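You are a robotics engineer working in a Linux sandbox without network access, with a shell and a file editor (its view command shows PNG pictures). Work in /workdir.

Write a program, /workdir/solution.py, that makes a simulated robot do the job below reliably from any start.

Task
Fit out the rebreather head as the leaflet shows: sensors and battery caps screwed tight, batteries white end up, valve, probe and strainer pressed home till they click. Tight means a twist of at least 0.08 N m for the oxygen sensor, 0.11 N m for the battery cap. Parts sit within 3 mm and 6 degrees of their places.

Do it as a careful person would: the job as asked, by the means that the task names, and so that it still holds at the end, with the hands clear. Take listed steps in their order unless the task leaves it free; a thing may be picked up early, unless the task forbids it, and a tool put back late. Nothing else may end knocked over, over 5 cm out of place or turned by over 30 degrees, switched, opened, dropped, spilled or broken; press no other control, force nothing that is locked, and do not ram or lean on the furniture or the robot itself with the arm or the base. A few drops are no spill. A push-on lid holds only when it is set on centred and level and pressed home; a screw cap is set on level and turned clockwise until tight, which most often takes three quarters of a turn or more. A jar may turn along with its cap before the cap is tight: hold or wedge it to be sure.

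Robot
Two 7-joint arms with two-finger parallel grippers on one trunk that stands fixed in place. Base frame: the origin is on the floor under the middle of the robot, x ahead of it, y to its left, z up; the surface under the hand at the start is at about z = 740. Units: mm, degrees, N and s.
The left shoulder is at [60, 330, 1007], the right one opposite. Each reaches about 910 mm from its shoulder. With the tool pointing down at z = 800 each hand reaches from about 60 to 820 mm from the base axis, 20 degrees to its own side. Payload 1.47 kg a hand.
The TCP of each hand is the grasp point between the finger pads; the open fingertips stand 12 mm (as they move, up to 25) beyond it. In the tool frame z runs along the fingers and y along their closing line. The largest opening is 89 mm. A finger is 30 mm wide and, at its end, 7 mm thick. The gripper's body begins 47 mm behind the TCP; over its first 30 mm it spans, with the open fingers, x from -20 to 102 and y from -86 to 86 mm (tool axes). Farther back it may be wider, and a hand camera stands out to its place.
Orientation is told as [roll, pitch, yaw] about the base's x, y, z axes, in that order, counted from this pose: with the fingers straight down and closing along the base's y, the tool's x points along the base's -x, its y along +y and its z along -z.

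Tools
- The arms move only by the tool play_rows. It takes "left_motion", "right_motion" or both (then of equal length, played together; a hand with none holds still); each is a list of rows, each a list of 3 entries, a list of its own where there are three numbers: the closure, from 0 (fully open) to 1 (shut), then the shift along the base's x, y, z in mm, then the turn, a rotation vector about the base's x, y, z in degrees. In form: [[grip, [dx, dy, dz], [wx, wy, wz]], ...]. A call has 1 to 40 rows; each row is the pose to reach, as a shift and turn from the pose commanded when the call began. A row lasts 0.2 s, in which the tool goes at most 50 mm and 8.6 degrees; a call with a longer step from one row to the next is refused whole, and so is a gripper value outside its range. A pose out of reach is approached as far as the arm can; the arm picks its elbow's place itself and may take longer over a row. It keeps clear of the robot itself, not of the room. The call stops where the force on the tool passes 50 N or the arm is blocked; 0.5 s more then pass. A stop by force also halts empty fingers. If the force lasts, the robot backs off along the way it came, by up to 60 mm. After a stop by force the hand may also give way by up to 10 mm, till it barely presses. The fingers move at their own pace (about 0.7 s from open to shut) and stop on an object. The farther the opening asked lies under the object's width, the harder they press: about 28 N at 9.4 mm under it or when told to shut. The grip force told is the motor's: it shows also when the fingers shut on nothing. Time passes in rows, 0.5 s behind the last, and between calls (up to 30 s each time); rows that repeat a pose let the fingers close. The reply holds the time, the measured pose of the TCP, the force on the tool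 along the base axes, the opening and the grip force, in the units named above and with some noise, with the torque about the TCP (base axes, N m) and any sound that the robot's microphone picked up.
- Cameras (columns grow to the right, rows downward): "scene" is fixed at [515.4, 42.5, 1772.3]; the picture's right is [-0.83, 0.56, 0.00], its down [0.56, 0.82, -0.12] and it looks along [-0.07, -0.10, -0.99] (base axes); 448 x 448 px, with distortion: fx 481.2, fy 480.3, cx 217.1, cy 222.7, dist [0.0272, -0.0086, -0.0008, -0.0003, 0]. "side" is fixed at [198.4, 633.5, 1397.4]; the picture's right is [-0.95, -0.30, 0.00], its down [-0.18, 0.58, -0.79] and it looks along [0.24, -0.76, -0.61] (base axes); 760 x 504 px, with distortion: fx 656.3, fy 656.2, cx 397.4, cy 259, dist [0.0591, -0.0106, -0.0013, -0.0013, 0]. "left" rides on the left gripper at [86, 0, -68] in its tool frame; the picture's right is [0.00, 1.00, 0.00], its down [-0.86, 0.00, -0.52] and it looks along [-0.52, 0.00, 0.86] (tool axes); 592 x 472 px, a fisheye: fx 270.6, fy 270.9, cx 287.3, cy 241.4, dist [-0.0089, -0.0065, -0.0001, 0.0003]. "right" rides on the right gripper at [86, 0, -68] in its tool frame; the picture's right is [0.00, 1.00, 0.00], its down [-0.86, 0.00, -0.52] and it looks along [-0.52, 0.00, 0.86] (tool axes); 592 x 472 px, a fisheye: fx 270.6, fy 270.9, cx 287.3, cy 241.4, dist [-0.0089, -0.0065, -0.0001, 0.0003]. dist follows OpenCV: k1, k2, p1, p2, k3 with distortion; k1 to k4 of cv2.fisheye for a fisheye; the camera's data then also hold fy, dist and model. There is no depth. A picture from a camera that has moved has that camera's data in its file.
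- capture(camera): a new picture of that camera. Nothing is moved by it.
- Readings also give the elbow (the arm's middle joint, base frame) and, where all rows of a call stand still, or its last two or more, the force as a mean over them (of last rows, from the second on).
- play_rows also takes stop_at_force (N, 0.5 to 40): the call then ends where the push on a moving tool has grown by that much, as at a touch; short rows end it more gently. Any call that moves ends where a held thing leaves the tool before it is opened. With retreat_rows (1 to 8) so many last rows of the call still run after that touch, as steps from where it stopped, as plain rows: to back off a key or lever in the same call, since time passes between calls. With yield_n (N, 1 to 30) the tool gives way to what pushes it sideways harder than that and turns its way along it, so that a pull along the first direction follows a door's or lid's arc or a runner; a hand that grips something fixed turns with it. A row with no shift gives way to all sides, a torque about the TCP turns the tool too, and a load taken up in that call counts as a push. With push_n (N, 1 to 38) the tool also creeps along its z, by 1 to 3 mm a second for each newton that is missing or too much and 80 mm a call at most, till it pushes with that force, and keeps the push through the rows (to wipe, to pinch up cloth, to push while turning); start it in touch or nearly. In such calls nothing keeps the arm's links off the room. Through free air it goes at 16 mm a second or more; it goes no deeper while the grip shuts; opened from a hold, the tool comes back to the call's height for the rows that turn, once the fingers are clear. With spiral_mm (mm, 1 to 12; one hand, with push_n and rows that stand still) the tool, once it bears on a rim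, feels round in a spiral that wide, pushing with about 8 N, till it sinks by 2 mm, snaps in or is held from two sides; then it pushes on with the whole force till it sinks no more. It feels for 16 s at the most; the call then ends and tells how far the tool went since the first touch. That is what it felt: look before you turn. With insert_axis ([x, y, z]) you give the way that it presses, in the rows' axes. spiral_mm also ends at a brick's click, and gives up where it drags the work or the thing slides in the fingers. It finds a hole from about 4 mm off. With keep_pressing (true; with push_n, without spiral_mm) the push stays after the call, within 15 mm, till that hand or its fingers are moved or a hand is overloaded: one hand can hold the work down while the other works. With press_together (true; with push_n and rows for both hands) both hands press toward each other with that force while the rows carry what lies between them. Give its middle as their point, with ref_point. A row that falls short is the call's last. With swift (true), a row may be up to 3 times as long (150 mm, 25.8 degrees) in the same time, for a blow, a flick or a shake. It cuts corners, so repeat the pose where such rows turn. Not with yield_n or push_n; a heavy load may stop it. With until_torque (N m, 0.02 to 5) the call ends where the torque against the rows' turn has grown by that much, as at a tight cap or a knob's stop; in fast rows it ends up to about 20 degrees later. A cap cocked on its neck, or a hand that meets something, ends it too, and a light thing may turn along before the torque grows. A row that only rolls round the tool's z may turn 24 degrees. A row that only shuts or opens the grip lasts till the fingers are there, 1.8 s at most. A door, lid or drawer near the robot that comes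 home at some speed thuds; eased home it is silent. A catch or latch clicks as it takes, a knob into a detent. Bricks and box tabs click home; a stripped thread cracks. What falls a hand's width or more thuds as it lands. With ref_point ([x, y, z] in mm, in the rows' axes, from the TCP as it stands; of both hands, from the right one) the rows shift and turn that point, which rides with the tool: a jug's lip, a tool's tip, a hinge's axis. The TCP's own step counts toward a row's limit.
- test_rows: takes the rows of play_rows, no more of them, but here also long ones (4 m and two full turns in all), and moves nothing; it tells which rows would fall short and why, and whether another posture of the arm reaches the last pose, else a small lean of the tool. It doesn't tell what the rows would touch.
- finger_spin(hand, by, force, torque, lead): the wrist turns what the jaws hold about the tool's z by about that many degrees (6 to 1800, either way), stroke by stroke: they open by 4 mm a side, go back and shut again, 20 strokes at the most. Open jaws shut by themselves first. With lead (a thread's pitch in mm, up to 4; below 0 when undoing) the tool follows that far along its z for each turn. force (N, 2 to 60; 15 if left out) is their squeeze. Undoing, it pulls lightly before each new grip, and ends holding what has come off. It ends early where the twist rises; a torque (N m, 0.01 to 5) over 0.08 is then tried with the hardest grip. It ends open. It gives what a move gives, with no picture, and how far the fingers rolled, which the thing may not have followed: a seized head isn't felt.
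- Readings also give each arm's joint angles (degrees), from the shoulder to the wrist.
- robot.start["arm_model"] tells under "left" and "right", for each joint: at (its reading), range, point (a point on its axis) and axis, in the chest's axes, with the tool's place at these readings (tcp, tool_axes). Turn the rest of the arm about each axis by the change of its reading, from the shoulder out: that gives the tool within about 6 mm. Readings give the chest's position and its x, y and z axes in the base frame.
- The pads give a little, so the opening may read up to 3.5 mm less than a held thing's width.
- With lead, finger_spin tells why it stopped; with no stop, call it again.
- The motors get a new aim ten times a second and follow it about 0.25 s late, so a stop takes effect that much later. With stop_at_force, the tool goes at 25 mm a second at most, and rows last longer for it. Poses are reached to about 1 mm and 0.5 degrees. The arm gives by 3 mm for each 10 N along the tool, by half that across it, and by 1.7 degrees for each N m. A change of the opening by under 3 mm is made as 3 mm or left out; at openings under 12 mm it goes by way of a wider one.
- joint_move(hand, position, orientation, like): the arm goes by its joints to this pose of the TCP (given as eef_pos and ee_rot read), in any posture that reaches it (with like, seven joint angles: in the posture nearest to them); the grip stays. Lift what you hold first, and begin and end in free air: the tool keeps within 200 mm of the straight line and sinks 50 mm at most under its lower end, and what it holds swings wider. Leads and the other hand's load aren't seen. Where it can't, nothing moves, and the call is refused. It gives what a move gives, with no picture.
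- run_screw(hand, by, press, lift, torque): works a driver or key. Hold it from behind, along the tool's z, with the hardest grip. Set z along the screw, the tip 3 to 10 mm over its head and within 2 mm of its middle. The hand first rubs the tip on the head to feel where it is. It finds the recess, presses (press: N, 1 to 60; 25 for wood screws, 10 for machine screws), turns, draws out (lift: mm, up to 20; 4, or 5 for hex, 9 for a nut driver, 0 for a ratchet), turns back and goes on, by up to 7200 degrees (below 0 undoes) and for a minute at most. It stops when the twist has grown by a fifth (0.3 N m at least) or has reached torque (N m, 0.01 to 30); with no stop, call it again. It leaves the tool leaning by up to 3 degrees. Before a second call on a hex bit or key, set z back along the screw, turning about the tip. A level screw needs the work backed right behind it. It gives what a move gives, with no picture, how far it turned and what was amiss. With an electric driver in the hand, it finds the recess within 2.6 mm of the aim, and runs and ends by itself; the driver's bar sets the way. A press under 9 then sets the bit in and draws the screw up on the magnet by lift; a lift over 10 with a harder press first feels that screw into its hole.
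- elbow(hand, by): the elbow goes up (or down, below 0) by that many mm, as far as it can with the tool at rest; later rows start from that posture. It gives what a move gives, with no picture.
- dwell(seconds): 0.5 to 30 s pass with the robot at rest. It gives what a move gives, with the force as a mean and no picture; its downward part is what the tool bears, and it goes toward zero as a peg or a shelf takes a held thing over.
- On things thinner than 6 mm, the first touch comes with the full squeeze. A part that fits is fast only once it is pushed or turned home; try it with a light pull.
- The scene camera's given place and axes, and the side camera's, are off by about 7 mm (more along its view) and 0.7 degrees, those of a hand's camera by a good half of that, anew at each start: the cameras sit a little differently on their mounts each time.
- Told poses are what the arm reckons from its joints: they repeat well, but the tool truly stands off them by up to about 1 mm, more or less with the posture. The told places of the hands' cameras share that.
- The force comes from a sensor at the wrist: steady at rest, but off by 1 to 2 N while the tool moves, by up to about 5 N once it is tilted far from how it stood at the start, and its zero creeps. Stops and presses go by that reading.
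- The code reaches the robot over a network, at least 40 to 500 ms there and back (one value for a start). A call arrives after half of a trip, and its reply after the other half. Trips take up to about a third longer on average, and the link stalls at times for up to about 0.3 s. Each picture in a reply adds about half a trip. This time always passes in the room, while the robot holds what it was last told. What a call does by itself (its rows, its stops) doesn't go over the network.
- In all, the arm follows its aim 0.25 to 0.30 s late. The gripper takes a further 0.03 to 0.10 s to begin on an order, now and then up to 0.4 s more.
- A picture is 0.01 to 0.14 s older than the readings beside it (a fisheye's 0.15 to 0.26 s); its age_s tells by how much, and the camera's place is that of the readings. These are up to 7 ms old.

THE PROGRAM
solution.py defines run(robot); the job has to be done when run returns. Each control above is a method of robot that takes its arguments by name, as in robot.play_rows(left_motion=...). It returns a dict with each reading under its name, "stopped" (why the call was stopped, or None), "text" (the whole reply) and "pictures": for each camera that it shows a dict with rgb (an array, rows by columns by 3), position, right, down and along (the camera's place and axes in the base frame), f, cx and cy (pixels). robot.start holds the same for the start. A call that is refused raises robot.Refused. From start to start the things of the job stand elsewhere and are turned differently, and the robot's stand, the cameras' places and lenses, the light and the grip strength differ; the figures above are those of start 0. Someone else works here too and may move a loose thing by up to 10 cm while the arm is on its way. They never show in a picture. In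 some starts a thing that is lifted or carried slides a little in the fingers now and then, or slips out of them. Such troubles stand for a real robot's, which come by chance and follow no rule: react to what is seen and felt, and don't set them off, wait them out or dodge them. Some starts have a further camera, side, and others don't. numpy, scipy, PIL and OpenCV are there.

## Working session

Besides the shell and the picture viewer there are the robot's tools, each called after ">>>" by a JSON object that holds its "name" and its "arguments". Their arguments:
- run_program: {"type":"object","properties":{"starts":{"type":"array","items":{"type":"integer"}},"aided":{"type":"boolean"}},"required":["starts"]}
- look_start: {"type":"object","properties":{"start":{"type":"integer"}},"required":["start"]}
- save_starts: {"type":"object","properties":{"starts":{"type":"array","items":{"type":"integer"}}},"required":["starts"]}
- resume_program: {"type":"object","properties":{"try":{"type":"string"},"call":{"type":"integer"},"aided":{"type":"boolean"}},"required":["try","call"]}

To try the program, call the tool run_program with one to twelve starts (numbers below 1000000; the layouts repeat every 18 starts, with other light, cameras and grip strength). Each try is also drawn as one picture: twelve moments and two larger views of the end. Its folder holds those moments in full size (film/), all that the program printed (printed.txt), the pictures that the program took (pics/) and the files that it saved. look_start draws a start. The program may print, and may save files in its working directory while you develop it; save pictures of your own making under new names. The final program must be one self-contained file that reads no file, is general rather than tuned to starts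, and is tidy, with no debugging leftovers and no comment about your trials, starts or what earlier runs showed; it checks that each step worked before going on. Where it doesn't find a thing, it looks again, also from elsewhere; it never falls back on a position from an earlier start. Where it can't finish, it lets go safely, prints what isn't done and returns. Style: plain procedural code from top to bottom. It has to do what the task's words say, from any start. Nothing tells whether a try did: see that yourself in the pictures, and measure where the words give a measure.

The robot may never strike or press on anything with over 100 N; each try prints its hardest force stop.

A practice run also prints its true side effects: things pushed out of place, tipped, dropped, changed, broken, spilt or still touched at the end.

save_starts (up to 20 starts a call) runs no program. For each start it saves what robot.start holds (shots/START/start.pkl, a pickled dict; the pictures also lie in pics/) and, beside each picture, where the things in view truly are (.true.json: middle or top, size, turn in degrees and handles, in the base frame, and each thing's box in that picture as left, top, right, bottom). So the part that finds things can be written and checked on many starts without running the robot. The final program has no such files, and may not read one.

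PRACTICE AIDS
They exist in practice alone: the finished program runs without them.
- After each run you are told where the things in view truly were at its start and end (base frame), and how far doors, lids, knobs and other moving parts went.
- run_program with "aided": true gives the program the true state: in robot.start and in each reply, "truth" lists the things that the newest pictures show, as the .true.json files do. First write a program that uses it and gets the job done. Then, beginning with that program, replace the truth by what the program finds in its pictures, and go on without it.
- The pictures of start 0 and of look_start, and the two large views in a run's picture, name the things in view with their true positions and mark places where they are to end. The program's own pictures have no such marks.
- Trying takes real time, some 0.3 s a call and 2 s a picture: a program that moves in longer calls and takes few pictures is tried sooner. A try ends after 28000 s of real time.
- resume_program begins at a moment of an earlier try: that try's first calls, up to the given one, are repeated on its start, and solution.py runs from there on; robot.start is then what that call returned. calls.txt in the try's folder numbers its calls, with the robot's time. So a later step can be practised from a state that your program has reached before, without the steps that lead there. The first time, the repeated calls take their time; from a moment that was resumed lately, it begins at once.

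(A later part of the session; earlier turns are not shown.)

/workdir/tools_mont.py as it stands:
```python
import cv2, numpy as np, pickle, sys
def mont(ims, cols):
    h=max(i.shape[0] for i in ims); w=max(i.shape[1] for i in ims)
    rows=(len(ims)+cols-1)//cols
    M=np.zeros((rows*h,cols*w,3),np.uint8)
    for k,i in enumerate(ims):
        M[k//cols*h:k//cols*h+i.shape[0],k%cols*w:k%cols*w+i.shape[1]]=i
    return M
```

```bash
cd /workdir; cat src/f_scene.py src/g_parts.py
```

```text
# Finding the head, the board and the leaflet


def search(views, clues, guess, spans, step, headings):
    """The spot near a guess at which a body's clues show best, and how well.

    A clue is a colour, points that have it, partners that haven't, and the most a pair may count.
    """
    shifts = grid(marks(-spans[0], spans[0], step), marks(-spans[1], spans[1], step), [0])[:, None]
    best = (-np.inf, guess)
    for degrees in headings:
        spot, scores = guess + [0, 0, 0, degrees], 0
        for view, (colour, *pair, most) in itertools.product(views, clues):
            points, partners = (standing(p, spot) + shifts for p in pair)
            image = colour_map(view, colour)
            contrast = sample(image, project(view, points)) - sample(image, project(view, partners))
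            shown = in_picture(view, points) & in_picture(view, partners)
            scores = scores + (np.clip(contrast / most, -1, 1) * shown).sum(axis=1)
        if scores.max() > best[0]:
            best = (scores.max(), spot + np.append(shifts[scores.argmax()], 0))
    return best[1], best[0] / len(views) / sum(len(clue[1]) for clue in clues)


def head_clues():
    """The bright rims of the open sockets, and the colours of the parts that are in place."""
    names = [name for name in open_sockets() if "battery" not in name]
    rims_and_beside = (lambda outer, inner: (outer + inner) / 2, lambda outer, inner: outer + 3.5)
    clues = [("light", *(ring_points(names, radius, 8)[0] for radius in rims_and_beside), 0.4)] if names else []
    spokes = heading(spread(0, 360, 45))
    for place, level in world["fitted"].items():
        kind, socket = PLACES[place][:2]
        if kind in ("sensor", "probe", "cap", "strainer"):
            top, radius = np.array([*SOCKETS[socket][:2], level + GRIPS[kind][1]]), GRIPS[kind][2] / 2
            clues.append((KEY_COLOURS[kind][0], top + (radius - 3) * spokes, top + (radius + 4) * spokes, 1))
    return clues


def find_disc(views):
    """Finds the head anywhere on the table as a dark disc."""
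    spokes = heading(spread(0, 360, 20))
    clues = [("light", a * spokes + z * UP, b * spokes + HEAD_HEIGHT * UP, 0.6) for a, b, z in ((98, 80, 53), (135, 55, 11))]
    world["head"] = search(views, clues, np.array([600, 0, TABLE_Z, 0]), (260, 360), 8, [0])[0]


def find_sockets(view):
    """Finds just where the head is and how it is turned, in a view from above it."""
    spot = search([view], head_clues(), world["head"], (45, 45), 2.5, np.arange(-180, 180, 4))[0]
    world["head"], score = search([view], head_clues(), spot, (4, 4), 1, marks(-3, 3, 1))
    return score


def find_board(views):
    edges = [(x, y, BOARD_HEIGHT) for x in (-140, 140) for y in marks(-260, 260, 40)]
    edges = np.array(edges + [(x, y, BOARD_HEIGHT) for x in marks(-120, 120, 30) for y in (-280, 280)])
    outward = (abs(edges) == [140, 280, 0]) * np.sign(edges)
    for margin, span, step in ((10, 110, 7), (3, 8, 1.5)):
        clue = ("board", edges - margin * outward, edges + margin * outward, 0.8)
        world["board"] = search(views, [clue], world["board"], (span, span), step, marks(-margin, margin, margin / 3))[0]


def find_leaflet(views):
    """Finds the foot of the leaflet, which stands behind the board, by its white margin."""
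    foot, side = grid([0], marks(-190, 190, 20), [0]) + 4 * LEAFLET_SLOPE, marks(20, 270, 18)[:, None] * LEAFLET_SLOPE
    edges = np.vstack([foot, side + LEAFLET_HALF * LEFT, side - LEAFLET_HALF * LEFT])
    outward = np.vstack([0 * foot - LEAFLET_SLOPE, 0 * side + LEFT, 0 * side - LEFT])
    spot = np.append(standing([195, 0, 0], world["board"]), world["board"][3])
    for margin, spans, step, turns in ((6, (50, 160), 5, marks(-15, 15, 2.5)), (3, (7, 7), 1.5, marks(-2, 2, 1))):
        clue = ("light", edges - margin * outward, edges + margin * outward, 0.15)
        spot = search(views, [clue], spot, spans, step, turns)[0]
    world["leaflet"] = spot


def calibrate(hand, views):
    """Fits a hand camera's mounting, and the head's spot, to views of the head and the fingers."""
    correction = world["calibration"][hand] = np.zeros(6)
    for reach in (24, 24, 16, 8):
        rows, values = [np.eye(3) / 4], [-correction[:3] / 4]
        for view in map(aim, views):
            _, errors, slopes, found = finger_errors(view, reach)
            weight = trust(errors, found, reach)
            rows.append(-slopes @ view["axes"] * weight[:, None])
            values.append(errors * weight)
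        correction[:3] += solve(rows, values)
    seen = np.array([search([aim(view)], head_clues(), world["head"], (12, 12), 1.5, (-2, 0, 2))[0] for view in views])
    head = np.median(seen, axis=0)
    drift = seen[:, :3] - head[:3]
    leeway = np.concatenate([[4, 4, 4, 0.4, 0.4, 0.4], [99, 99, 1, 99], np.full(drift.size, 0.4)])
    for reach in (4, 4, 3, 3, 2, 2):
        state = np.concatenate([correction, [0, 0, head[2] - TABLE_Z, 0], drift.ravel()])
        rows, values, matched = [np.diag(1 / leeway)], [-state / leeway], []
        for i, view in enumerate(map(aim, views)):
            rings = ring_errors(view, head + np.append(drift[i], 0), (), reach)
            for on_rings, (points, errors, slopes, found) in ((True, rings), (False, finger_errors(view, reach))):
                row = np.zeros((len(points), len(leeway)))
                row[:, :3] = -slopes @ view["axes"]
                row[:, 3:6] = np.radians(np.cross(slopes, points - view["eye"]) @ view["axes"])
                if on_rings:
                    row[:, 6:9] = row[:, 10 + 3 * i : 13 + 3 * i] = slopes
                    row[:, 9] = np.radians(np.cross(points - head[:3], slopes)[:, 2])
                    matched.append(agreement(errors, found))
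                weight = trust(errors, found, reach)
                rows.append(row * weight[:, None])
                values.append(errors * weight)
        change = solve(rows, values)
        correction += change[:6]
        head, drift = head + change[6:10], drift + change[10:].reshape(-1, 3)
    world["head"] = head
    return min(matched)


def fit_head(view, reaches):
    """Fits the head, with the parts that are in place, to one view; returns how well it agrees."""
    leeway = np.array([20, 20, 0.7, 20])
    for reach in reaches:
        head, parts, held = world["head"], fitted_parts(), solids(held_parts(), head=False)
        bodies = solids(parts) + held
        pieces = [ring_errors(view, head, bodies, reach)]
        pieces += [outline_errors(view, part, solids(parts[:i] + parts[i + 1 :]) + held, reach) for i, part in enumerate(parts)]
        points, errors, slopes, found = (np.concatenate(column) for column in zip(*pieces))
        weight = trust(errors, found, reach) * np.where(np.arange(len(points)) < len(pieces[0][0]), 1, 0.5)
        rows = np.column_stack([slopes, np.radians(np.cross(points - head[:3], slopes)[:, 2])]) * weight[:, None]
        world["head"] = head + solve([rows, np.diag(1 / leeway)], [errors * weight, [0, 0, TABLE_Z - head[2], 0] / leeway])
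    return agreement(errors, found)


def track_head(view):
    """Follows the head, which is loose and may have slid."""
    before = world["head"]
    if fit_head(view, (4, 3, 2, 2)) < 0.5:
        world["head"] = search([view], head_clues(), before, (20, 20), 1.5, marks(-8, 8, 2))[0]
        if fit_head(view, (5, 4, 3, 2, 2)) < 0.4:
            world["head"] = before
            raise Setback("the head is not where it was")
# Finding the parts


def colour_scores(views, kind, positions, axes):
    """For many poses of a part: the share of its outside that has the right colour, and how much that covers."""
    points, normals, areas, colours = skin(kind)
    points, normals = placed(points, positions, axes), normals @ np.swapaxes(axes, -1, -2)
    groups = (colours[:, None] == np.unique(colours)).astype(float)
    areas = areas / np.sqrt(groups @ (areas @ groups)) * np.where(np.isin(colours, ("white", "steel")), 0.3, 1)
    shown, matched = 0, 0
    for view in views:
        weights = np.maximum(dot(normals, unit(view["eye"] - points))[..., 0], 0) * areas
        shown += weights.sum(axis=1)
        matched += np.sum(weights * colour_match(view, colours, np.swapaxes(project(view, points), 0, 1)).T, axis=1)
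    return matched / shown, (matched - 0.45 * shown) / (0.55 * len(views) * areas.sum() / 4)


def fit(part, views, bodies, reaches=(5, 4, 3, 2, 2), leeway=(20, 20, 20, 30, 30, 30), basis=np.eye(3)):
    """Fits a part's pose to its edges. Leeway is the expected error in mm and degrees along basis."""
    part, moved, leeway = dict(part), np.zeros(6), np.array(leeway, float)
    for reach in reaches:
        centre = middle(part)
        pieces = [outline_errors(view, part, bodies, reach) for view in views]
        points, errors, slopes, found = (np.concatenate(column) for column in zip(*pieces))
        weight = trust(errors, found, reach)
        rows = np.hstack([slopes @ basis, np.radians(np.cross(points - centre, slopes)) @ basis]) * weight[:, None]
        change = solve([rows, np.diag(1 / leeway)], [errors * weight, -moved / leeway])
        moved += change
        rotation = turn(basis @ change[3:])
        part["position"] = centre + basis @ change[:3] + rotation @ (part["position"] - centre)
        part["axes"] = rotation @ part["axes"]
    part["edges"] = agreement(errors, found)
    part["colour"] = colour_scores(views, part["kind"], part["position"][None], part["axes"][None])[0][0]
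    return part


def merit(part):
    return part["colour"] + part["edges"]


def behind_leaflet(eye, points):
    spot = world["leaflet"]
    eye, points = ((p - spot[:3]) @ turn(spot[3] * UP) @ frame(LEAFLET_SLOPE, AHEAD) for p in (eye, points))
    crossing = eye + (points - eye) * (eye[0] / (eye[0] - points[:, :1]))
    return (points[:, 0] > -4) & (abs(crossing[:, 1]) < LEAFLET_HALF + 4) & (crossing[:, 2] < LEAFLET_LENGTH + 4)


def best_views(views, point, bodies, count):
    """The nearest views that show the space around a point."""
    around = point + np.vstack([np.zeros(3), 14 * heading(spread(0, 360, 60))]) + 8 * UP
    around = around[distance_to(bodies, around) > 0]
    wide = point + 36 * heading(spread(0, 360, 45))
    good = []
    for view in views:
        if visible(view, wide).all() and not behind_leaflet(view["eye"], point[None] + 0 * UP).any():
            if visible(view, around, bodies).sum() > 0.7 * len(around):
                good.append(view)
    return sorted(good, key=lambda view: length(view["eye"] - point))[:count]


def work_space():
    """A grid of points over the part of the table where things can lie."""
    points = standing(grid(marks(-250, 330, 5), marks(-480, 480, 5), [5, 15, 28, 44]), world["board"])
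    points[:, 2] += ground(points) - TABLE_Z
    local = (points - world["leaflet"][:3]) @ turn(world["leaflet"][3] * UP)
    in_leaflet = (abs(local[:, 1]) < LEAFLET_HALF + 4) & (local @ np.cross(LEFT, LEAFLET_SLOPE) > -4)
    return points[~in_leaflet]


def unexplained(view, bodies):
    """Which pixels of a view show neither its own hand nor one of some solids."""
    mask = np.zeros(view["image"].shape[:2], np.float32)
    cv2.circle(mask, (round(view["cx"]), round(view["cy"])), round(view["f"] * 1.03), 1, -1)
    shapes = [placed(box_shell(low, high, 50), *view["tool"]) for low, high in list(zip(*hand_boxes(view["width"])))[:9]]
    shapes += [placed(cylinder_shell(*section[:3]), position, axes) for stack, position, axes in bodies for section in stack]
    for points in shapes:
        cv2.fillConvexPoly(mask, cv2.convexHull(project(view, points).round().astype(np.int32)), 0)
    return cv2.erode(mask, np.ones((3, 3)))


def seeds(views, colour, points, bodies):
    """Points that several views agree to have a colour, the surest and nearest to the board first."""
    votes, counts = 0, 0
    for view in views:
        mask = unexplained(view, bodies)
        both = sample(np.dstack([cv2.blur(colour_map(view, colour) * mask, (5, 5)), mask]), project(view, points))
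        votes, counts = votes + both[:, 0], counts + both[:, 1]
    agreed = votes / (counts + 1.5)
    points, agreed = points[agreed > 0.2], agreed[agreed > 0.2]
    beyond = length(np.maximum(abs(points - world["board"][:3])[:, :2] - BOARD_HALF, 0))
    points, found = points[np.argsort(beyond / 300 - agreed)], []
    while len(points) and len(found) < 14:
        found.append(points[0])
        points = points[length(points[:, :2] - points[0, :2]) > 28]
    return found


def rough_poses(views, kind, seed):
    """Poses of a part resting near a seed, for several ways of lying or standing, that explain the colours."""
    random, level = np.random.default_rng(0), KEY_COLOURS[kind][1]
    if kind == "bar":
        axes = turn((world["head"][3] + np.arange(-90, 90, 15))[:, None] * UP)
    else:
        leaning = [heading(spread(0, 360, 45)) + slope * UP for slope in (-0.55, 0.55)]
        axes = frame(np.vstack([UP, -UP, heading(spread(0, 360, 22.5)), *leaning]), [0.6, 0.7, 0.4])
    keys = np.tile(seed, (len(axes), 1))
    for shift, lean, tries, keep in ((10, 0, 32, 12), (7, 10, 32, 9), (4, 10, 32, 7), (2.5, 6, 24, 6), (1.5, 3, 24, 5)):
        noise = (random.normal(size=(2, len(axes), tries, 3)) * (np.arange(tries) > 0)[:, None]).reshape(2, -1, 3)
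        axes = turn(lean * noise[0] * ([0, 0, 1] if kind == "bar" else 1)) @ np.repeat(axes, tries, axis=0)
        keys = np.repeat(keys, tries, axis=0) + shift * noise[1] * [1, 1, 0]
        points = placed(skin(kind)[0], keys - level * axes[..., 2], axes)
        keys[:, 2] -= (points[..., 2] - ground(points)).min(axis=1) - 11 * (kind == "bar")
        tilts = angle(axes[..., 2], UP)
        scores = colour_scores(views, kind, keys - level * axes[..., 2], axes)[1]
        scores -= 0.003 * abs((tilts + 45) % 90 - 45) + 0.1 * (tilts > 135)
        tops = tries * np.arange(len(scores) // tries) + scores.reshape(-1, tries).argmax(axis=1)
        best = []
        for i in tops[np.argsort(-scores[tops])]:
            if len(best) < keep and all(angle(axes[i, :, 2], axes[j, :, 2]) > 30 or kind == "bar" for j in best):
                best.append(i)
        keys, axes, scores = keys[best], axes[best], scores[best]
    good = scores > max(-0.12, scores[0] - 0.4)
    return [dict(kind=kind, position=k - level * a[:, 2], axes=a) for k, a in zip(keys[good], axes[good])]


def best_fit(guesses, views, bodies):
    """The best of some guesses at a part after fitting; it may leave its resting pose if that fits better."""
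    fits = [fit(part, views, bodies, (4, 3, 2), (4, 4, 2, 3, 3, 10)) for part in guesses]
    fits = sorted(fits, key=lambda part: merit(part) - 0.08 * (part["axes"][2, 2] < -0.7), reverse=True)[:2]
    fits += [fit(part, views, bodies, (5, 3, 2, 2)) for part in fits]
    return max(fits, key=lambda part: merit(part) - 0.08 * (part["axes"][2, 2] < -0.7), default=None)


def plausible(part):
    return part is not None and part["edges"] > 0.42 and part["colour"] > 0.42 and merit(part) > 1.1


def missing(kind):
    """How many parts of a kind are neither in place nor in a hand."""
    open_places = [place for place in PLACES if PLACES[place][0] == kind and place not in world["fitted"]]
    return len(open_places) - sum(part["kind"] == kind for part in world["held"].values())


def select(candidates):
    """The best candidates that don't overlap, no more of a kind than are missing."""
    chosen = []
    for part in sorted(candidates, key=merit, reverse=True):
        wanted = sum(p["kind"] == part["kind"] for p in chosen) < missing(part["kind"])
        if wanted and distance_to(solids(chosen, head=False), middle(part)) > 4:
            chosen.append(part)
    return chosen


def find_parts(views, colour, points, others):
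    """The loose parts that a colour gives away. They are sought on the head last."""
    kinds = [kind for kind in KEY_COLOURS if KEY_COLOURS[kind][0] == colour and missing(kind) > 0]
    found, bodies, count = [], solids(others), sum(map(missing, kinds))
    for on_head in (False, True):
        for seed in seeds(views, colour, points, solids(others, head=not on_head)) if len(select(found)) < count else ():
            sure = [part for part in select(found) if merit(part) > 1.5]
            near = best_views(views, seed, bodies, 4)
            if len(sure) < count and len(near) > 1 and distance_to(solids(sure, head=False), seed) > 8:
                fits = [best_fit(rough_poses(near[:3], kind, seed), near, bodies) for kind in kinds]
                found += [part for part in fits if plausible(part) and distance_to(bodies, middle(part)) > 4]
    return select(found)


def find_loose_parts(views):
    world["loose"], points = [], work_space()
    for colour in dict.fromkeys(colour for colour, _ in KEY_COLOURS.values()):
        world["loose"] += find_parts(views, colour, points, world["loose"] + fitted_parts())
```

```bash
cd /workdir; cat src/h_plan.py src/i_looking.py
```

```text
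# Choosing holds and poses. A hold is a part's pose in the tool frame, with its width and a cost.


def axial_hold(kind, pitch, level, over, cost):
    """The part lies between the pads, its top pitched from the palm toward the camera.

    The point of its axis that is at a level over its foot lies so far behind the fingertips.
    """
    axes, span = turn(-pitch * LEFT) @ TOOL_DOWN, GRIPS[kind][2]
    position = (fingertip(span) - over) * UP - level * axes[:, 2]
    return dict(kind=kind, position=position, axes=axes, width=span, cost=cost)


def top_holds(kind, pitches=(0, 10, -10, 20, -20, 30, -30)):
    _, top, _, depth = GRIPS[kind]
    holds = [axial_hold(kind, pitch, top - depth, 0, abs(pitch) / 10) for pitch in pitches]
    if kind == "bar":
        holds = [dict(hold, axes=hold["axes"] @ turn(spin * UP)) for hold in holds for spin in (90, -90)]
    return holds


def side_holds(kind, levels, pitches):
    holds, deepest = [], min(GRIPS[kind][2] / 2 - 2.5, 10)
    for level, pitch, over in itertools.product(levels, pitches, marks(0, deepest, 2.5)):
        bite = over + 10 * abs(np.cos(np.radians(pitch)))
        if bite > 4:
            cost = abs(level - np.mean(GRIPS[kind][:2])) / 10 + abs(pitch - 90) / 40 + max(7 - bite, 0) / 2 + (deepest - over) / 20
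            holds += [axial_hold(kind, sign * pitch, level, over, cost + 0.3 * (sign > 0)) for sign in (-1, 1)]
    return holds


def carrying_holds(kind):
    """Any hold that will do to take a part to another spot, also by its stub or from end to end."""
    holds = top_holds(kind)
    for pitch, over in itertools.product((-90, 90), (4, 6)) if kind in STUBS else ():
        holds.append(dict(axial_hold(kind, pitch, STUBS[kind][0], over, 5 - over / 5), width=STUBS[kind][1]))
    if kind != "bar":
        holds += side_holds(kind, np.linspace(*GRIPS[kind][:2], 5), (50, 60, 70, 80, 90, 105, 120))
    for sign, over in itertools.product((-1, 1), (3, 5, 7)) if kind != "bar" and height(kind) < 70 else ():
        position = (fingertip(height(kind)) - over) * UP - sign * height(kind) / 2 * LEFT
        holds.append(dict(kind=kind, position=position, axes=frame(sign * LEFT, -UP), width=height(kind), cost=4 - over / 5))
    return holds


def tool_pose(part, hold, spin=0.0):
    """Where the tool is when it has a part in a hold, for one or many spins about the part's axis."""
    axes = part["axes"] if part["kind"] == "bar" else frame(part["axes"][:, 2], UP + 0.001 * AHEAD)
    axes = axes @ turn(np.multiply.outer(spin, UP)) @ hold["axes"].T
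    return part["position"] - axes @ hold["position"], axes


def backed_off(pose, distance):
    return pose[0] - distance * pose[1][..., 2], pose[1]


def taking_poses(given, taken):
    """The poses, in the giver's tool frame, from which the other hand can take a part over."""
    giver, openings = hand_shell(given["width"]), taken["width"] + np.array([0, TAKING_GAP])
    base = dict(given, kind="bar", axes=frame(given["axes"][:, 2], LEFT))
    poses = [tool_pose(base, taken, spin) for spin in (0, 180)]
    return [pose for pose in poses if all(clearance(giver, [pose, backed_off(pose, 25)], w) > 1.8 for w in openings)]


def giving_holds(kind, taken):
    """The side holds that leave room for the other hand at the part's top."""
    low, top, _, depth = GRIPS[kind]
    levels = [level for level in top - depth - np.array([0, 9, 15, 18, 21, 24, 30]) if level > low - 7]
    return [hold for hold in side_holds(kind, levels, (80, 90, 100, 112, 125, 140)) if taking_poses(hold, taken)]


def arm_cost(hand, positions, axes):
    """How awkward poses are for an arm; inf where it can't reach them."""
    stretch, twist, bend = arm_strain(hand, positions, axes)
    lean = angle(axes[..., 2], -UP)
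    cost = np.maximum(stretch - 615, 0) / 12 + np.maximum(240 - stretch, 0) / 20 + np.maximum(abs(twist) - 110, 0) / 30
    cost = cost + abs(twist) / 400 + (lean / 30) ** 2 + np.maximum(45 - bend, 0) / 10
    for failed_hand, position, failed_axes in world["failed"]:
        same = (length(positions - position) < 25) & (length(axes - failed_axes).max(axis=-1) < 0.35)
        cost = cost + 3 * same * (failed_hand == hand)
    return np.where((stretch > 649) | (abs(twist) > 165) | (bend < 25) | (lean > 75), np.inf, cost)


def cheapest(hand, part, holds, points, gaps, rise=None):
    """The cheapest way to have a part in one of some holds, with room for the hand among points.

    The hand comes along its own axis or, with a rise, from so much higher. Returns the cost, the
    hold, the tool's pose and the gap by which the fingers are open.
    """
    best = (np.inf, None, None, None)
    if not holds:
        return best
    spins = np.zeros(1) if part["kind"] == "bar" else np.arange(0, 360, 10)
    positions, axes = (np.concatenate(column) for column in zip(*[tool_pose(part, hold, spins) for hold in holds]))
    holds = [hold for hold in holds for _ in spins]
    starts = positions + rise * UP if rise else backed_off((positions, axes), APPROACH)[0]
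    costs = np.maximum(arm_cost(hand, positions, axes), arm_cost(hand, starts, axes)) + [hold["cost"] for hold in holds]
    tips = np.array([[(x, y * (h["width"] / 2 + 10), fingertip(h["width"])) for x in (-15, 15) for y in (-1, 1)] for h in holds])
    tips = positions[:, None] + tips @ np.swapaxes(axes, 1, 2)
    costs[(tips[..., 2] - ground(tips)).min(axis=1) < 1] = np.inf
    for i in np.argsort(costs)[:400]:
        if costs[i] >= best[0]:
            break
        poses = [(positions[i] + share * (starts[i] - positions[i]), axes[i]) for share in (0, 0.4, 0.8)]
        shut = clearance(points, poses[:1], holds[i]["width"]) + 1
        for gap in gaps if shut > 1.5 else ():
            room = min(shut, clearance(points, poses, holds[i]["width"] + gap))
            cost = costs[i] + max(4.5 - room, 0) * 1.5 + (gaps[0] - gap) / 4
            if room > 1.5 and cost < best[0]:
                best = (cost, holds[i], poses[0], gap)
            if room > 4.5:
                break
    return best


def best_grasp(hand, part, holds):
    return cheapest(hand, part, holds, obstacles(middle(part), part), (16, 12, 8))


def best_placing(hand, place, hold):
    rim, seat = PLACES[place][2:4]
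    part = at_place(place, seat + 4)
    return cheapest(hand, part, [hold], obstacles(middle(part)), (RELEASE_GAP,), rim - seat + 4)


def plan(place):
    """The cheapest way to bring a part to a place: cost, part, first hand, its holds, and the hold handed over to."""
    kind, options = PLACES[place][0], []
    parts = [part for part in world["loose"] if part["kind"] == kind]
    for hand in HANDS:
        holds = [dict(hold, cost=best_placing(hand, place, hold)[0]) for hold in top_holds(kind)]
        holds = sorted([hold for hold in holds if hold["cost"] < np.inf], key=lambda hold: hold["cost"])
        options += [(best_grasp(hand, part, holds)[0], part, hand, holds, None) for part in parts]
        for taken in holds[:1] if kind != "bar" else ():
            given, giver = giving_holds(kind, taken), other(hand)
            options += [(best_grasp(giver, part, given)[0] + taken["cost"] + 3, part, giver, given, taken) for part in parts]
    return min(options, key=lambda option: option[0], default=(np.inf,))


def meeting(giver, taken):
    """Poses of the giver and the taker in which they lean toward each other over the board."""
    given, options = world["held"][giver], []
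    top = given["position"] + given["axes"][:, 2] * height(given["kind"])
    for position, axes in taking_poses(given, taken):
        pair = frame(UP + axes[:, 2], UP - axes[:, 2])
        for y, yaw, lean in itertools.product(marks(-180, 180, 45), (-30, -15, 0, 15, 30), (-15, 0, 15)):
            first = turn(yaw * UP) @ turn(lean * AHEAD) @ frame(-UP, -SIDE[giver] * LEFT) @ pair.T
            origin = standing([-30, y, flight_level() + 55 - TABLE_Z], world["board"]) - first @ top
            poses = (origin, first), (origin + first @ position, first @ axes)
            cost = arm_cost(giver, *poses[0]) + arm_cost(other(giver), *poses[1]) + abs(yaw) / 60
            options.append((cost + 0.5 * (abs(y) < 130), poses))
    cost, poses = min(options, key=lambda option: option[0], default=(np.inf, None))
    if cost == np.inf:
        raise Setback("the hands cannot meet")
    return poses


def parking(hand):
    """A pose in which a hand sets its load down on a free spot of the board."""
    hold = world["held"][hand]
    kind, by_top = hold["kind"], hold["axes"][2, 2] < -0.8
    spots = standing(grid(marks(-110, 50, 20), marks(-250, 250, 20), [BOARD_HEIGHT]), world["board"])
    things = obstacles(world["board"][:3], radius=400)
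    things = things[things[:, 2] > TABLE_Z + BOARD_HEIGHT + 2][::5, :2]
    room = np.array([length(things - spot[:2]).min() for spot in spots])
    costs = np.maximum(60 - room, 0) / 5 + length((spots - world["shoulder"][hand] * [1, 0.3, 0])[:, :2]) / 150
    options = []
    for i in np.argsort(costs)[:10]:
        points = obstacles(spots[i])
        for degrees in (0,) if by_top else (0, 45, -45, 90, -90, 180):
            axes = turn(world["head"][3] * UP) if by_top else frame(heading(degrees), UP)
            part = dict(kind=kind, position=spots[i] - axes[:, 2] * height(kind) / 2, axes=axes)
            part["position"][2] += spots[i, 2] + 1 - shell(part)[:, 2].min()
            if distance_to(solids([part], head=False), points[points[:, 2] > spots[i, 2] + 2]).min() > 4:
                cost, _, pose, _ = cheapest(hand, part, [dict(hold, cost=0)], points, (RELEASE_GAP,), 30)
                options.append((cost + costs[i] + abs(degrees) / 180, pose))
    cost, pose = min(options, key=lambda option: option[0], default=(np.inf, None))
    return pose if cost < np.inf else None
# Looking about


def eye_pose(hand, eye):
    """A pose in which a hand's camera looks down from a point."""
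    axes = outward_pose(hand, eye - 85 * UP, lean=12)[1]
    return eased(hand, eye - axes @ world["mount"][hand][0], axes)


def look_from(eyes):
    """Views from pairs of points, the first for the left hand and the second for the right."""
    views = []
    for pair in eyes:
        travel({hand: eye_pose(hand, eye) for hand, eye in zip(HANDS, pair)})
        views += [look(hand) for hand in HANDS]
    return views


def about_head(spots, level):
    return [[world["head"][:3] + [x, y * SIDE[hand], level] for hand in HANDS] for x, y in spots]


def locate_head():
    """Finds the head from above the middle of the table, and if need be from elsewhere."""
    hand = HANDS[0]
    for x, y in ((620, 185), (700, 150), (540, 300)):
        views = look_from([[np.array([x, y * SIDE[h], 1080.0]) for h in HANDS]])
        find_disc(views)
        make_way(hand)
        travel({hand: eye_pose(hand, world["head"][:3] + [20, 20, 260])})
        if find_sockets(look(hand)) > 0.5:
            return views
    raise Setback("the head is not to be seen")


def calibrate_hand(hand):
    """Looks at the head from four sides and fits the camera's mounting."""
    make_way(hand)
    set_opening(hand, 50, wait=False)
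    centre, views = world["head"][:3] + 180 * UP, []
    for twist in np.array([-135, -45, 45, 135]):
        travel({hand: eased(hand, centre, turn(twist * UP) @ frame(-UP, outward(hand, centre)))})
        views.append(look(hand))
    if calibrate(hand, views) < 0.4:
        raise Setback(f"the {hand} camera could not be calibrated on the head")
    set_opening(hand, FULL_OPENING, wait=False)
    return views


def get_bearings():
    """Finds the head, calibrates both cameras, and finds the board, the leaflet and the parts."""
    views = locate_head()
    world["board"] = world["head"] - np.append(HEAD_ON_BOARD, 0)
    for hand in HANDS:
        views += calibrate_hand(hand)
    travel({HANDS[-1]: rest_pose(HANDS[-1])})
    views = [aim(view) for view in views] + look_from(about_head(SURVEY, 320))
    for _ in range(2):
        for hand in HANDS:
            set_gain(hand, [view for view in views if view["hand"] == hand])
        for view in views:
            view["maps"].clear()
        find_board(views[-6:])
    find_leaflet(views[-6:])
    find_loose_parts(views)


def survey(place):
    """Looks the table over anew: where the head is, whether a place is filled, and where the parts lie."""
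    for hand in HANDS:
        set_opening(hand, FULL_OPENING, wait=False)
        travel({hand: rest_pose(hand)})
    views = look_from(about_head(SURVEY, 320))
    world["fitted"].pop(place, None)
    try:
        track_head(views[0])
    except Setback:
        locate_head()
        track_head(look(HANDS[0]))
        views = look_from(about_head(SURVEY, 320))
    for level in PLACES[place][3:]:
        if seen_in_place(place, level, views[:4]):
            world["fitted"][place] = level
    find_loose_parts(views)
    if place not in world["fitted"] and not any(part["kind"] == PLACES[place][0] for part in world["loose"]):
        find_loose_parts(views + look_from(about_head(SECOND_SURVEY, 260)))


def seen_in_place(place, level, views):
    """Whether views show a part upright in its place."""
    part = at_place(place, level)
    others = [at_place(*item) for item in world["fitted"].items() if item[0] != place]
    seen = fit(part, views, solids(others), (3, 2, 2), (2, 2, 2, 3, 3, 3))
    return seen["edges"] > 0.5 and length(middle(seen) - middle(part)) < 2.5


def open_end_down(cap, views):
    """The cap with its foot at the end whose middle looks darker than its rim."""
    axes, darkness = cap["axes"], []
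    spokes = heading(spread(0, 360, 20)) @ axes.T
    for sign in (-1, 1):
        centre, values = middle(cap) + sign * axes[:, 2] * height("cap") / 2, []
        for view in views:
            if angle(view["eye"] - centre, sign * axes[:, 2]) < 70 and visible(view, centre[None])[0]:
                rim, bore = (sample(colour_map(view, "light"), project(view, centre + r * spokes)) for r in (14.4, 6))
                values.append(np.median(rim) - np.median(bore))
        darkness.append(np.mean(values) if values else 0.12)
    if darkness[0] >= darkness[1]:
        return cap
    return dict(cap, position=cap["position"] + axes[:, 2] * height("cap"), axes=axes * [1, -1, -1])


def refine(part, views, bodies):
    """Fits a loose part to close views; one that is nearly upright is taken to stand level if that fits."""
    seen = fit(part, views, bodies, (7, 5, 3, 2, 2))
    if angle(seen["axes"][:, 2], UP) < 5:
        level = dict(seen, position=middle(seen) - UP * height(part["kind"]) / 2, axes=frame(UP, seen["axes"][:, 0]))
        level = fit(level, views, bodies, (2, 2), (5, 5, 5, 0.05, 0.05, 30))
        seen = level if level["edges"] > seen["edges"] - 0.04 else seen
    return seen


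def inspect(hand, part, pose):
    """Looks at a part from close by and corrects its pose and those of its neighbours."""
    kind, stance = part["kind"], backed_off(pose, APPROACH)
    lying_cap = kind == "cap" and part["axes"][2, 2] < 0.7
    views = []
    for roll in (180, 90, 0) if lying_cap else (90, 0):
        axes = turn(-np.sign(arm_strain(hand, *pose)[1]) * roll * UP) @ frame(-UP, stance[1][:, 0])
        travel({hand: hover(hand, *eased(hand, middle(part) + 60 * UP, axes)) if roll else stance})
        views.append(look(hand))
    for near in [p for p in world["loose"] if length(middle(p) - middle(part)) < 90]:
        bodies = solids([p for p in world["loose"] if p is not near] + fitted_parts())
        seen = refine(near, views, bodies)
        if near is part:
            key = part["position"] + part["axes"][:, 2] * KEY_COLOURS[kind][1]
            rival = best_fit(rough_poses(views, kind, key), views, bodies)
            if rival is not None and merit(rival) > merit(seen) + 0.15:
                seen = refine(rival, views, bodies)
        if plausible(seen):
            near.update(seen)
        elif near is part:
            raise Setback(f"the {kind} is not where it was")
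    if lying_cap:
        part.update(open_end_down(part, views))


def measure_hold(hand, views):
    """Fits the held part to views; it keeps close to what the grasp gave unless it has slid."""
    position, axes = tool(hand)
    part = in_base(world["held"][hand], position, axes)
    seen = fit(part, views, (), (12, 8, 5, 3, 2, 2), (8, 0.5, 8, 1, 15, 1), axes)
    slid = length(seen["position"] - part["position"]) > 2.5 or angle(seen["axes"][:, 2], part["axes"][:, 2]) > 3
    steady = fit(part, views, (), (3, 2, 2), (0.5, 0.3, 0.3, 0.5, 0.5, 0.5), axes)
    if len(views) == 1 and not (slid and seen["edges"] > steady["edges"] + 0.05):
        seen = steady
    if seen["edges"] < 0.35:
        raise Setback(f"the {part['kind']} is not seen in the {hand} hand")
    world["held"][hand] = in_frame(seen, position, axes)
```

```bash
cd /workdir; cat src/j_tasks.py devwrap.py lg.sh t9.py off.py
```

```text
# The job


def make_way(hand):
    """Takes the other hand out of this one's way."""
    if not arrived(other(hand), rest_pose(other(hand))):
        travel({other(hand): rest_pose(other(hand))})


def close_on(hand, hold, pose):
    """Feels its way to a pose and shuts the fingers on a part."""
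    start = tool(hand)
    stopped = move(hand, *pose, step=5, rest=1, stop_at_force=5)
    if not (stopped and length(tool(hand)[0] - pose[0]) > 2.5):
        opening = width(hand)
        set_opening(hand, 0)
        if -4.2 < width(hand) - hold["width"] < 2.5:
            world["held"][hand] = in_frame(in_base(hold, *pose), *tool(hand))
            world["held"][hand]["position"][1] = hold["position"][1]
            return
        set_opening(hand, opening)
    world["failed"].append((hand, *pose))
    move(hand, *start)
    raise Setback(f"the {hand} hand missed the {hold['kind']}")


def release(hand, gap=RELEASE_GAP):
    set_opening(hand, world["held"].pop(hand)["width"] + gap)


def pick(hand, part, holds):
    """Takes a part up, unless a close look shows that none of the holds will do."""
    make_way(hand)
    _, hold, pose, gap = best_grasp(hand, part, holds)
    set_opening(hand, hold["width"] + gap, wait=False)
    inspect(hand, part, pose)
    _, hold, pose, gap = best_grasp(hand, part, holds)
    if hold is None:
        return False
    set_opening(hand, hold["width"] + gap, wait=False)
    travel({hand: backed_off(pose, APPROACH)})
    close_on(hand, hold, pose)
    world["loose"] = [p for p in world["loose"] if p is not part]
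    lift = UP if part["axes"][2, 2] > 0.7 else -pose[1][:, 2]
    move(hand, tool(hand)[0] + 25 * lift, step=12)
    return True


def hand_over(giver, taken):
    """Passes a part from a side hold to the other hand, which takes it by the top."""
    taker = other(giver)
    giving, taking = meeting(giver, taken)
    set_opening(taker, taken["width"] + TAKING_GAP, wait=False)
    travel({giver: giving})
    travel({taker: backed_off(taking, APPROACH + 15)})
    measure_hold(giver, [look(hand) for hand in HANDS])
    poses = [(tool(giver)[0] + tool(giver)[1] @ p, tool(giver)[1] @ r) for p, r in taking_poses(world["held"][giver], taken)]
    if not poses or min(angle(pose[1][:, 0], taking[1][:, 0]) for pose in poses) > 30:
        raise Setback(f"the {taken['kind']} lies badly in the {giver} hand")
    taking = min(poses, key=lambda pose: angle(pose[1][:, 0], taking[1][:, 0]))
    move(taker, *backed_off(taking, 30))
    close_on(taker, taken, taking)
    release(giver, TAKING_GAP)
    move(giver, *backed_off(tool(giver), 60), rest=3)
    measure_hold(taker, [look(hand) for hand in HANDS])
    return taker


def put_down(hand):
    """Sets a held part down on a free spot."""
    make_way(hand)
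    pose = parking(hand)
    if pose is None:
        raise Setback("there is no free spot")
    travel({hand: (pose[0] + 25 * UP, pose[1])})
    move(hand, pose[0] - 8 * UP, step=4, stop_at_force=3)
    world["loose"].append(in_base(world["held"][hand], *tool(hand)))
    release(hand)
    move(hand, *backed_off(tool(hand), APPROACH))


def rearrange(kind):
    """Takes a part that cannot be had as it lies, or else its neighbour, to a free spot."""
    wanted = [part for part in world["loose"] if part["kind"] == kind]
    if not wanted:
        raise Setback(f"no {kind} is to be seen")
    gaps = [min(distance_to(solids([part], head=False), middle(w)) for w in wanted) for part in world["loose"]]
    for part in [world["loose"][i] for i in np.argsort(gaps) if gaps[i] < 55]:
        holds = carrying_holds(part["kind"])
        cost, hand = min((best_grasp(hand, part, holds)[0], hand) for hand in HANDS)
        if cost < np.inf:
            return pick(hand, part, holds) and put_down(hand)
    raise Setback(f"the {kind} is out of reach")


def fetch(place):
    """Brings a part for a place into a hand that can set it in; returns that hand."""
    for _ in range(5):
        cost, *way = plan(place)
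        if cost == np.inf:
            rearrange(PLACES[place][0])
            continue
        part, hand, holds, taken = way
        if pick(hand, part, holds):
            return hand_over(hand, taken) if taken else hand
    raise Setback(f"no {PLACES[place][0]} can be taken")


def foot_level(hand):
    return in_base(world["held"][hand], *tool(hand))["position"][2] - world["head"][2]


def pose_over(hand, place, level):
    """The pose nearest to the present one that has the held part upright over its place."""
    hold, target, axes = world["held"][hand], at_place(place, level), tool(hand)[1]
    if hold["kind"] == "bar":
        return tool_pose(target, hold)
    axes = turn(swing(axes @ hold["axes"][:, 2], UP)) @ axes
    return target["position"] - axes @ hold["position"], axes


def line_up(hand, place):
    """Looks at the head and at the held part, and brings the part just over its socket."""
    for level in (PLACES[place][2] + 12, PLACES[place][2] + 4):
        view = look(hand)
        track_head(view)
        measure_hold(hand, [view])
        move(hand, *pose_over(hand, place, level), step=12, rest=3)


def set_in(hand, place):
    """Lowers the held part into its socket, and feels for the hole if it lands on the rim."""
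    kind, _, rim, seat, _ = PLACES[place]
    make_way(hand)
    cost, _, pose, _ = best_placing(hand, place, dict(world["held"][hand], cost=0))
    if cost == np.inf:
        raise Setback(f"the {kind} cannot be set in as it is held")
    travel({hand: hover(hand, pose[0] + (rim - seat + 25) * UP, pose[1])})
    inside = rim - min(0.5 * (rim - seat), 5)
    for attempt in range(4):
        line_up(hand, place)
        move(hand, *pose_over(hand, place, seat - 6), step=3, stop_at_force=4)
        if foot_level(hand) > inside and attempt > 0:
            play({hand: [tool(hand)] * 2}, push_n=8, spiral_mm=4, insert_axis=[0, 0, -1])
        if seat + 4 < foot_level(hand) < inside:
            move(hand, *pose_over(hand, place, seat - 6), step=3, stop_at_force=4 + 3 * attempt)
        if seat - 4 < foot_level(hand) < min(inside, seat + (12 if kind in PRESSES else 4)):
            world["fitted"][place] = seat
            return
        move(hand, tool(hand)[0] + (rim + 18 - foot_level(hand)) * UP, step=12, rest=3)
    raise Setback(f"the {kind} did not go into its socket")


def let_go(hand):
    release(hand)
    move(hand, tool(hand)[0] + 30 * UP, step=15, rest=3)


def upright_holds(kind):
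    """Holds along a part's axis; one that leans a little reaches farther."""
    return [dict(hold, cost=10 * hold["cost"]) for hold in top_holds(kind, (0, 1, -1, 2, -2))]


def screw_tight(hand, place):
    """Takes a part that is set in along its axis and turns it until it is tight."""
    kind, home = PLACES[place][0], PLACES[place][4]
    part = at_place(place, world["fitted"][place])
    options = {h: cheapest(h, part, upright_holds(kind), obstacles(middle(part), part), (12,), 10) for h in HANDS}
    hand = min(HANDS, key=lambda h: options[h][0] - 2 * (h == hand))
    cost, hold, pose, gap = options[hand]
    if cost == np.inf:
        raise Setback(f"no hand reaches the {kind} from above")
    make_way(hand)
    set_opening(hand, hold["width"] + gap, wait=False)
    travel({hand: eased(hand, *backed_off(pose, 30), limit=648)})
    track_head(look(hand))
    position = pose[0] + at_place(place, world["fitted"][place])["position"] - part["position"]
    if move(hand, position, pose[1], step=5, rest=1, stop_at_force=5):
        move(hand, tool(hand)[0] + 30 * UP)
        raise Setback(f"the {kind} is not where it was set in")
    for _ in range(4):
        reply = send("finger_spin", hand=hand, by=1800, torque=TORQUES[kind], lead=THREAD_LEAD)
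        if reply["stopped"]:
            break
    set_opening(hand, hold["width"] + gap, wait=False)
    move(hand, *eased(hand, *backed_off(tool(hand), 30), limit=648), step=15, rest=3)
    if "torque asked for" not in (reply["stopped"] or ""):
        raise Setback(f"the {kind} did not come tight")
    world["fitted"][place] = home
    return hand


def clicked():
    send("dwell", seconds=0.5)
    return any("snap" in sound or "click" in sound for sound in world["sounds"])


def press_home(hand, place):
    """Presses a part that is set in with the tips of the shut fingers until it clicks."""
    kind = PLACES[place][0]
    part = at_place(place, PLACES[place][4])
    pushers = [axial_hold(kind, pitch, height(kind), 0, abs(pitch) / 5) for pitch in (0, 5, -5, 10, -10)]
    pushers = [dict(p, width=0, position=p["position"] + (fingertip(0) - fingertip(p["width"]) + 8) * UP) for p in pushers]
    options = {h: cheapest(h, part, pushers, obstacles(middle(part)), (0,), 15) for h in HANDS}
    hand = min(HANDS, key=lambda h: options[h][0] - 2 * (h == hand))
    cost, _, pose, _ = options[hand]
    if cost == np.inf:
        raise Setback(f"no hand reaches the {kind} from above")
    make_way(hand)
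    travel({hand: (pose[0] + 15 * UP, pose[1])})
    track_head(look(hand))
    set_opening(hand, 0)
    position = pose[0] + at_place(place, PLACES[place][4])["position"] - part["position"]
    move(hand, position + 8 * UP, pose[1])
    for force in (24, 36):
        move(hand, position - 22 * UP, step=2, stop_at_force=force)
        move(hand, position + 8 * UP)
        if clicked():
            break
    set_opening(hand, 50, wait=False)
    move(hand, position + 20 * UP, rest=3)
    if not clicked():
        raise Setback(f"the {kind} did not click")
    return hand


def fill(place, hand):
    """Sets a part into its place unless it is there, makes it fast, and sees that it is right."""
    kind = PLACES[place][0]
    if place not in world["fitted"]:
        hand = fetch(place)
        world["sounds"].clear()
        set_in(hand, place)
        if kind in PRESSES:
            play({hand: [tool(hand)] * 12}, push_n=PRESSES[kind], yield_n=2, insert_axis=[0, 0, -1])
        let_go(hand)
    if kind in TORQUES:
        hand = screw_tight(hand, place)
    if kind in PRESSES and not clicked():
        hand = press_home(hand, place)
    view = look(hand)
    track_head(view)
    if not seen_in_place(place, PLACES[place][4], [view]):
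        raise Setback(f"the {kind} is not seen in its place")


def free_hands():
    for hand in list(world["held"]):
        put_down(hand)


def persist(place):
    """Fills a place, with a fresh look at the table after each setback; returns whether it is done."""
    for attempt in range(ATTEMPTS):
        try:
            if attempt:
                free_hands()
                survey(place)
            fill(place, None)
            return True
        except Setback as setback:
            print(f"{place}: {setback}")
    return False


def begin(robot):
    start = robot.start
    world.update(robot=robot, reading=start, sounds=[], loose=[], failed=[], fitted={}, held={})
    world.update(grip={}, shoulder={}, mount={}, calibration={}, gain={})
    for hand in HANDS:
        picture, (position, axes) = start["pictures"][hand], tool(hand)
        camera = np.column_stack([picture[name] for name in ("right", "down", "along")])
        world["mount"][hand] = (picture["position"] - position) @ axes, axes.T @ camera
        world["shoulder"][hand] = np.add(start["chest position"], start["arm_model"][hand]["point"][0])
        world["calibration"][hand], world["grip"][hand] = np.zeros(6), 0.0


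def run(robot):
    begin(robot)
    to_do = list(PLACES)
    try:
        get_bearings()
        while to_do and persist(to_do[0]):
            to_do.pop(0)
        free_hands()
        for hand in HANDS:
            travel({hand: rest_pose(hand)})
    except Setback as setback:
        print(setback)
    print("Not done: " + ", ".join(to_do) if to_do else "The head is fitted out.")
# ---- development wrapper ----
import os, pickle, time, traceback
np.set_printoptions(suppress=True, precision=1, linewidth=200)
_LOG = open("log.txt", "w"); _VIEWS = []; _STACK = []
_START = int(os.path.basename(os.getcwd()).split("start")[-1]) if "start" in os.path.basename(os.getcwd()) else -1
_NAMES={'oxygen sensor':'sensor','battery':'battery','battery cap':'cap','centre tube':'tube','solenoid valve':'valve','temperature probe':'probe','strainer cap':'strainer','water trap sleeve':'sleeve','sensor contact bar':'bar','rebreather head':'head'}
_TRUTH = [[]]
def log(*a): print("%6.1f" % world["reading"]["time"], " " * len(_STACK), *a, file=_LOG, flush=True)
def _things(T): return (T["things"] if isinstance(T, dict) else T) or []
def _err(part):
    c = middle(part); ts = [t for t in _TRUTH[0] if _NAMES.get(t["name"]) == part["kind"]]
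    if not ts: return "-"
    t = min(ts, key=lambda t: length(c - t["centre"]))
    return "err %s tilt %.1f/%s" % (c - t["centre"], angle(part["axes"][:, 2], UP), t["tilt"])
def _desc(p): return "%s c%s a%s e%.2f c%.2f %s" % (p["kind"], middle(p), np.round(p["axes"][:, 2], 2).tolist(), p.get("edges", -1), p.get("colour", -1), _err(p))
def _hold(h): return "hold p%s pitch %.1f roll %.1f e%.2f" % (h["position"], np.degrees(np.arctan2(h["axes"][0, 2], -h["axes"][2, 2])), np.degrees(np.arcsin(h["axes"][1, 2])), h.get("edges", -1))
_send = send
def send(control, **k):
    r = _send(control, **k)
    hands = [h for h in HANDS if h + "_motion" in k or k.get("hand") == h]
    opts = {a: b for a, b in k.items() if not a.endswith("motion") and a not in ("hand", "insert_axis")}
    extra = [l[:110] for l in r["text"].split("\n") if l and not l.startswith(("stopped", "left_", "right_", "time", "chest", "left joints", "right joints", "truth"))]
    for h in hands:
        log(".", control[:6], h[0], len(k.get(h + "_motion", [])), opts or "", r[h + "_eef_pos"], r[h + "_ee_rot"], "F", r[h + "_contact_force"], "w", r[h + "_gripper_width"],
            ("J", [round(j) for j in r[h + "_joint angles"]], np.round(arm_strain(h, *tool(h)))) if k.get("swift") or control != "play_rows" else "",
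            ("foot %.1f" % foot_level(h)) if h in world["held"] and not k.get("swift") else "", (r["stopped"] or "")[:90], extra or "")
    return r
def look(hand):
    reply = world["robot"].capture(camera=hand); listen(reply)
    view = make_view(hand, reply["pictures"][hand])
    if reply.get("truth"): _TRUTH[0] = _things(reply["truth"])
    keep = {k: v for k, v in view.items() if k not in ("image", "maps", "rgb")}
    keep.update(png=cv2.imencode(".png", view["rgb"])[1], truth=_TRUTH[0], stack=list(_STACK), time=world["reading"]["time"], tools={h: tool(h) for h in HANDS}, widths={h: width(h) for h in HANDS},
        world=pickle.loads(pickle.dumps({k: v for k, v in world.items() if k not in ("robot", "reading")})))
    _VIEWS.append(keep); log("look", hand[0], "#%d" % (len(_VIEWS) - 1))
    with open("views.pkl", "ab") as f: pickle.dump(keep, f)
    return view
def _wrap(name, after=None, quiet=False):
    f = globals()[name]
    def g(*a, **k):
        if not quiet: log(">", name, [x for x in a if isinstance(x, str)])
        _STACK.append(name); t = time.process_time()
        try: r = f(*a, **k)
        except Setback as e:
            _STACK.pop(); log("!", name, e); raise
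        _STACK.pop()
        if after: log("<", name, "cpu %.1f" % (time.process_time() - t), after(r, *a))
        return r
    globals()[name] = g
def _head():
    t = [t for t in _TRUTH[0] if t["name"] == "rebreather head"]
    return "head %s true %s" % (world["head"], (t[0]["centre"], t[0]["yaw"]) if t else "")
for _n in ("get_bearings", "survey", "pick", "hand_over", "put_down", "rearrange", "set_in", "screw_tight", "press_home", "fill", "reset_posture", "close_on"): _wrap(_n)
_wrap("find_sockets", lambda r, *a: (r, _head()), True)
_wrap("calibrate", lambda r, h, v: (round(r, 2), np.round(world["calibration"][h], 2).tolist(), _head()), True)
_wrap("find_board", lambda r, *a: world["board"], True)
_wrap("find_leaflet", lambda r, *a: world["leaflet"], True)
_wrap("find_loose_parts", lambda r, *a: "".join("\n            " + _desc(p) for p in world["loose"]), True)
_wrap("fit_head", lambda r, *a: (round(r, 2), _head()), True)
_wrap("inspect", lambda r, h, p, pose: _desc(p), True)
_wrap("measure_hold", lambda r, h, v: (_hold(world["held"][h]), _err(in_base(world["held"][h], *tool(h)))), True)
_wrap("plan", lambda r, *a: (round(r[0], 1), (r[2], middle(r[1]), r[4] and _hold(r[4])) if len(r) > 1 else ""), True)
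_wrap("seen_in_place", lambda r, *a: (a[0], r), True)
_close = close_on
def close_on(hand, hold, pose):
    log("grasp", _hold(hold), "lean %.0f" % angle(pose[1][:, 2], -UP)); return _close(hand, hold, pose)
_run = run
def run(robot):
    if robot.start.get("truth"): _TRUTH[0] = _things(robot.start["truth"])
    try: (globals().get("dev_run") or _run)(robot)
    except Exception:
        traceback.print_exc(file=_LOG); _LOG.flush(); print(traceback.format_exc()[-400:])
    log("END", world["fitted"])
#!/bin/bash
# lg.sh run start from to : compact log between sim times
awk -v a=$3 -v b=$4 '{t=$1+0} t>=a && t<=b && $1 ~ /^[0-9]/' runs/$1_start$2/log.txt | sed -E "s/np.float(64|32)//g; s/\('J'.*\]\)\)//; s/stopped in row ([0-9]+) \((left|right) hand\): the force on the tool changed.*/STOP\1/; s/ true \(.*//; s/cpu [0-9.]+//; s/play_r //; s/'//g; s/ +/ /g" | grep -v " look [lr] #X" | cut -c1-${5:-190}
exec(open('/workdir/off.py').read())
for s in eval(sys.argv[2]):
    V=raw(f'{sys.argv[1]}_start{s}'); line=''; last=None
    for i,v in enumerate(V):
        w=v['world']
        for h,hold in w['held'].items():
            if h!=v['hand']: continue
            P,A=v['tools'][h]; c=middle(in_base(hold,P,A))
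            ts=[t for t in v['truth'] if NAMES.get(t['name'])==hold['kind']]
            if not ts: continue
            t=min(ts,key=lambda t:length(c-t['centre'])); loc=(t['centre']-P)@A
            key=(h,hold['kind'])
            if key!=last or i-li>3: print(line); line='%d %s %s prior %s:'%(s,h[0],hold['kind'],middle(hold))
            last=key; li=i
            line+=' #%d%s%s t%d/%d'%(i,v['stack'][-1][0],loc,t['tilt'],round(angle(A@hold['axes'][:,2],UP)))
    print(line)
import glob,pickle,sys,time,os
sys.path.insert(0,'/workdir')
from tools_mont import mont
for f in sorted(glob.glob('/workdir/src/*.py')): exec(compile(open(f).read(),f,'exec'))
np.set_printoptions(suppress=True,precision=1,linewidth=180)
NAMES={'oxygen sensor':'sensor','battery':'battery','battery cap':'cap','centre tube':'tube','solenoid valve':'valve','temperature probe':'probe','strainer cap':'strainer','water trap sleeve':'sleeve','sensor contact bar':'bar'}
def raw(d):
    out=[]
    with open(f'/workdir/runs/{d}/views.pkl','rb') as f:
        while True:
            try: out.append(pickle.load(f))
            except EOFError: return out
def ready(v):
    v['rgb']=cv2.imdecode(v['png'],1); v['maps']={}; v['image']=cv2.GaussianBlur(v['rgb'].astype(np.float32),(0,0),.6); return aim(v)
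def restore(v):
    world.clear(); world.update(pickle.loads(pickle.dumps(v['world'])))
    r={}
    for h in HANDS:
        p,R=v['tools'][h]; r[h+'_eef_pos']=p; r[h+'_ee_rot']=Rotation.from_matrix(R@TOOL_DOWN).as_euler('xyz',degrees=True); r[h+'_gripper_width']=v['widths'][h]
    world['reading']=r
def load(s):
    V=raw(f'{9 if s<9 else 10:03d}_start{s}'); restore(V[-1]); T={}
    for v in V:
        for t in v['truth']:
            if t['name'] in NAMES: T[t['name'],tuple(t['centre'])]=t
    return [ready(v) for v in V],list(T.values())
def draw(view,part,im,col=(0,255,255),s=1,o0=(0,0)):
    for u in project(view,outline(part,view['eye'])[0])-o0: cv2.circle(im,(int((u[0]+.5)*s),int((u[1]+.5)*s)),0 if s<4 else 1,col,-1)
def crop(view,part,size=200,mm=50,label='',mark=True):
    c=middle(part); u=np.round(project(view,c)); h=int(270*mm/np.linalg.norm(view['eye']-c))
    im=cv2.getRectSubPix(view['rgb'],(2*h+1,2*h+1),tuple(map(float,u)))
    im=cv2.resize(im,(size,size),interpolation=cv2.INTER_CUBIC)[:,:,::-1].copy()
    if mark: draw(view,part,im,s=size/(2*h+1),o0=u-h)
    cv2.putText(im,label,(2,12),0,.4,(0,0,255)); return im
def from_truth(t,V):
    kind=NAMES[t['name']]; c=np.array(t['centre'])
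    if kind=='bar': return dict(kind=kind,position=c-8*UP,axes=turn((t['yaw']+90)*UP))
    if t['tilt']<3: dirs=[UP]
    else: dirs=[heading(a)*np.sin(np.radians(t['tilt']))+UP*np.cos(np.radians(t['tilt'])) for a in ([t['yaw']+90,t['yaw']-90] if t['tilt']>45 else range(0,360,10))]
    A=frame(np.array(dirs),[.6,.7,.4]); P=c-A[...,2]*height(kind)/2
    vs=best_views(V,c,solids([]),4)
    ps=[fit(dict(kind=kind,position=P[i],axes=A[i]),vs,[],(2,),(.5,)*6) for i in range(len(A))]
    i=int(np.argmax([merit(p) for p in ps])); return dict(kind=kind,position=P[i],axes=A[i])
```

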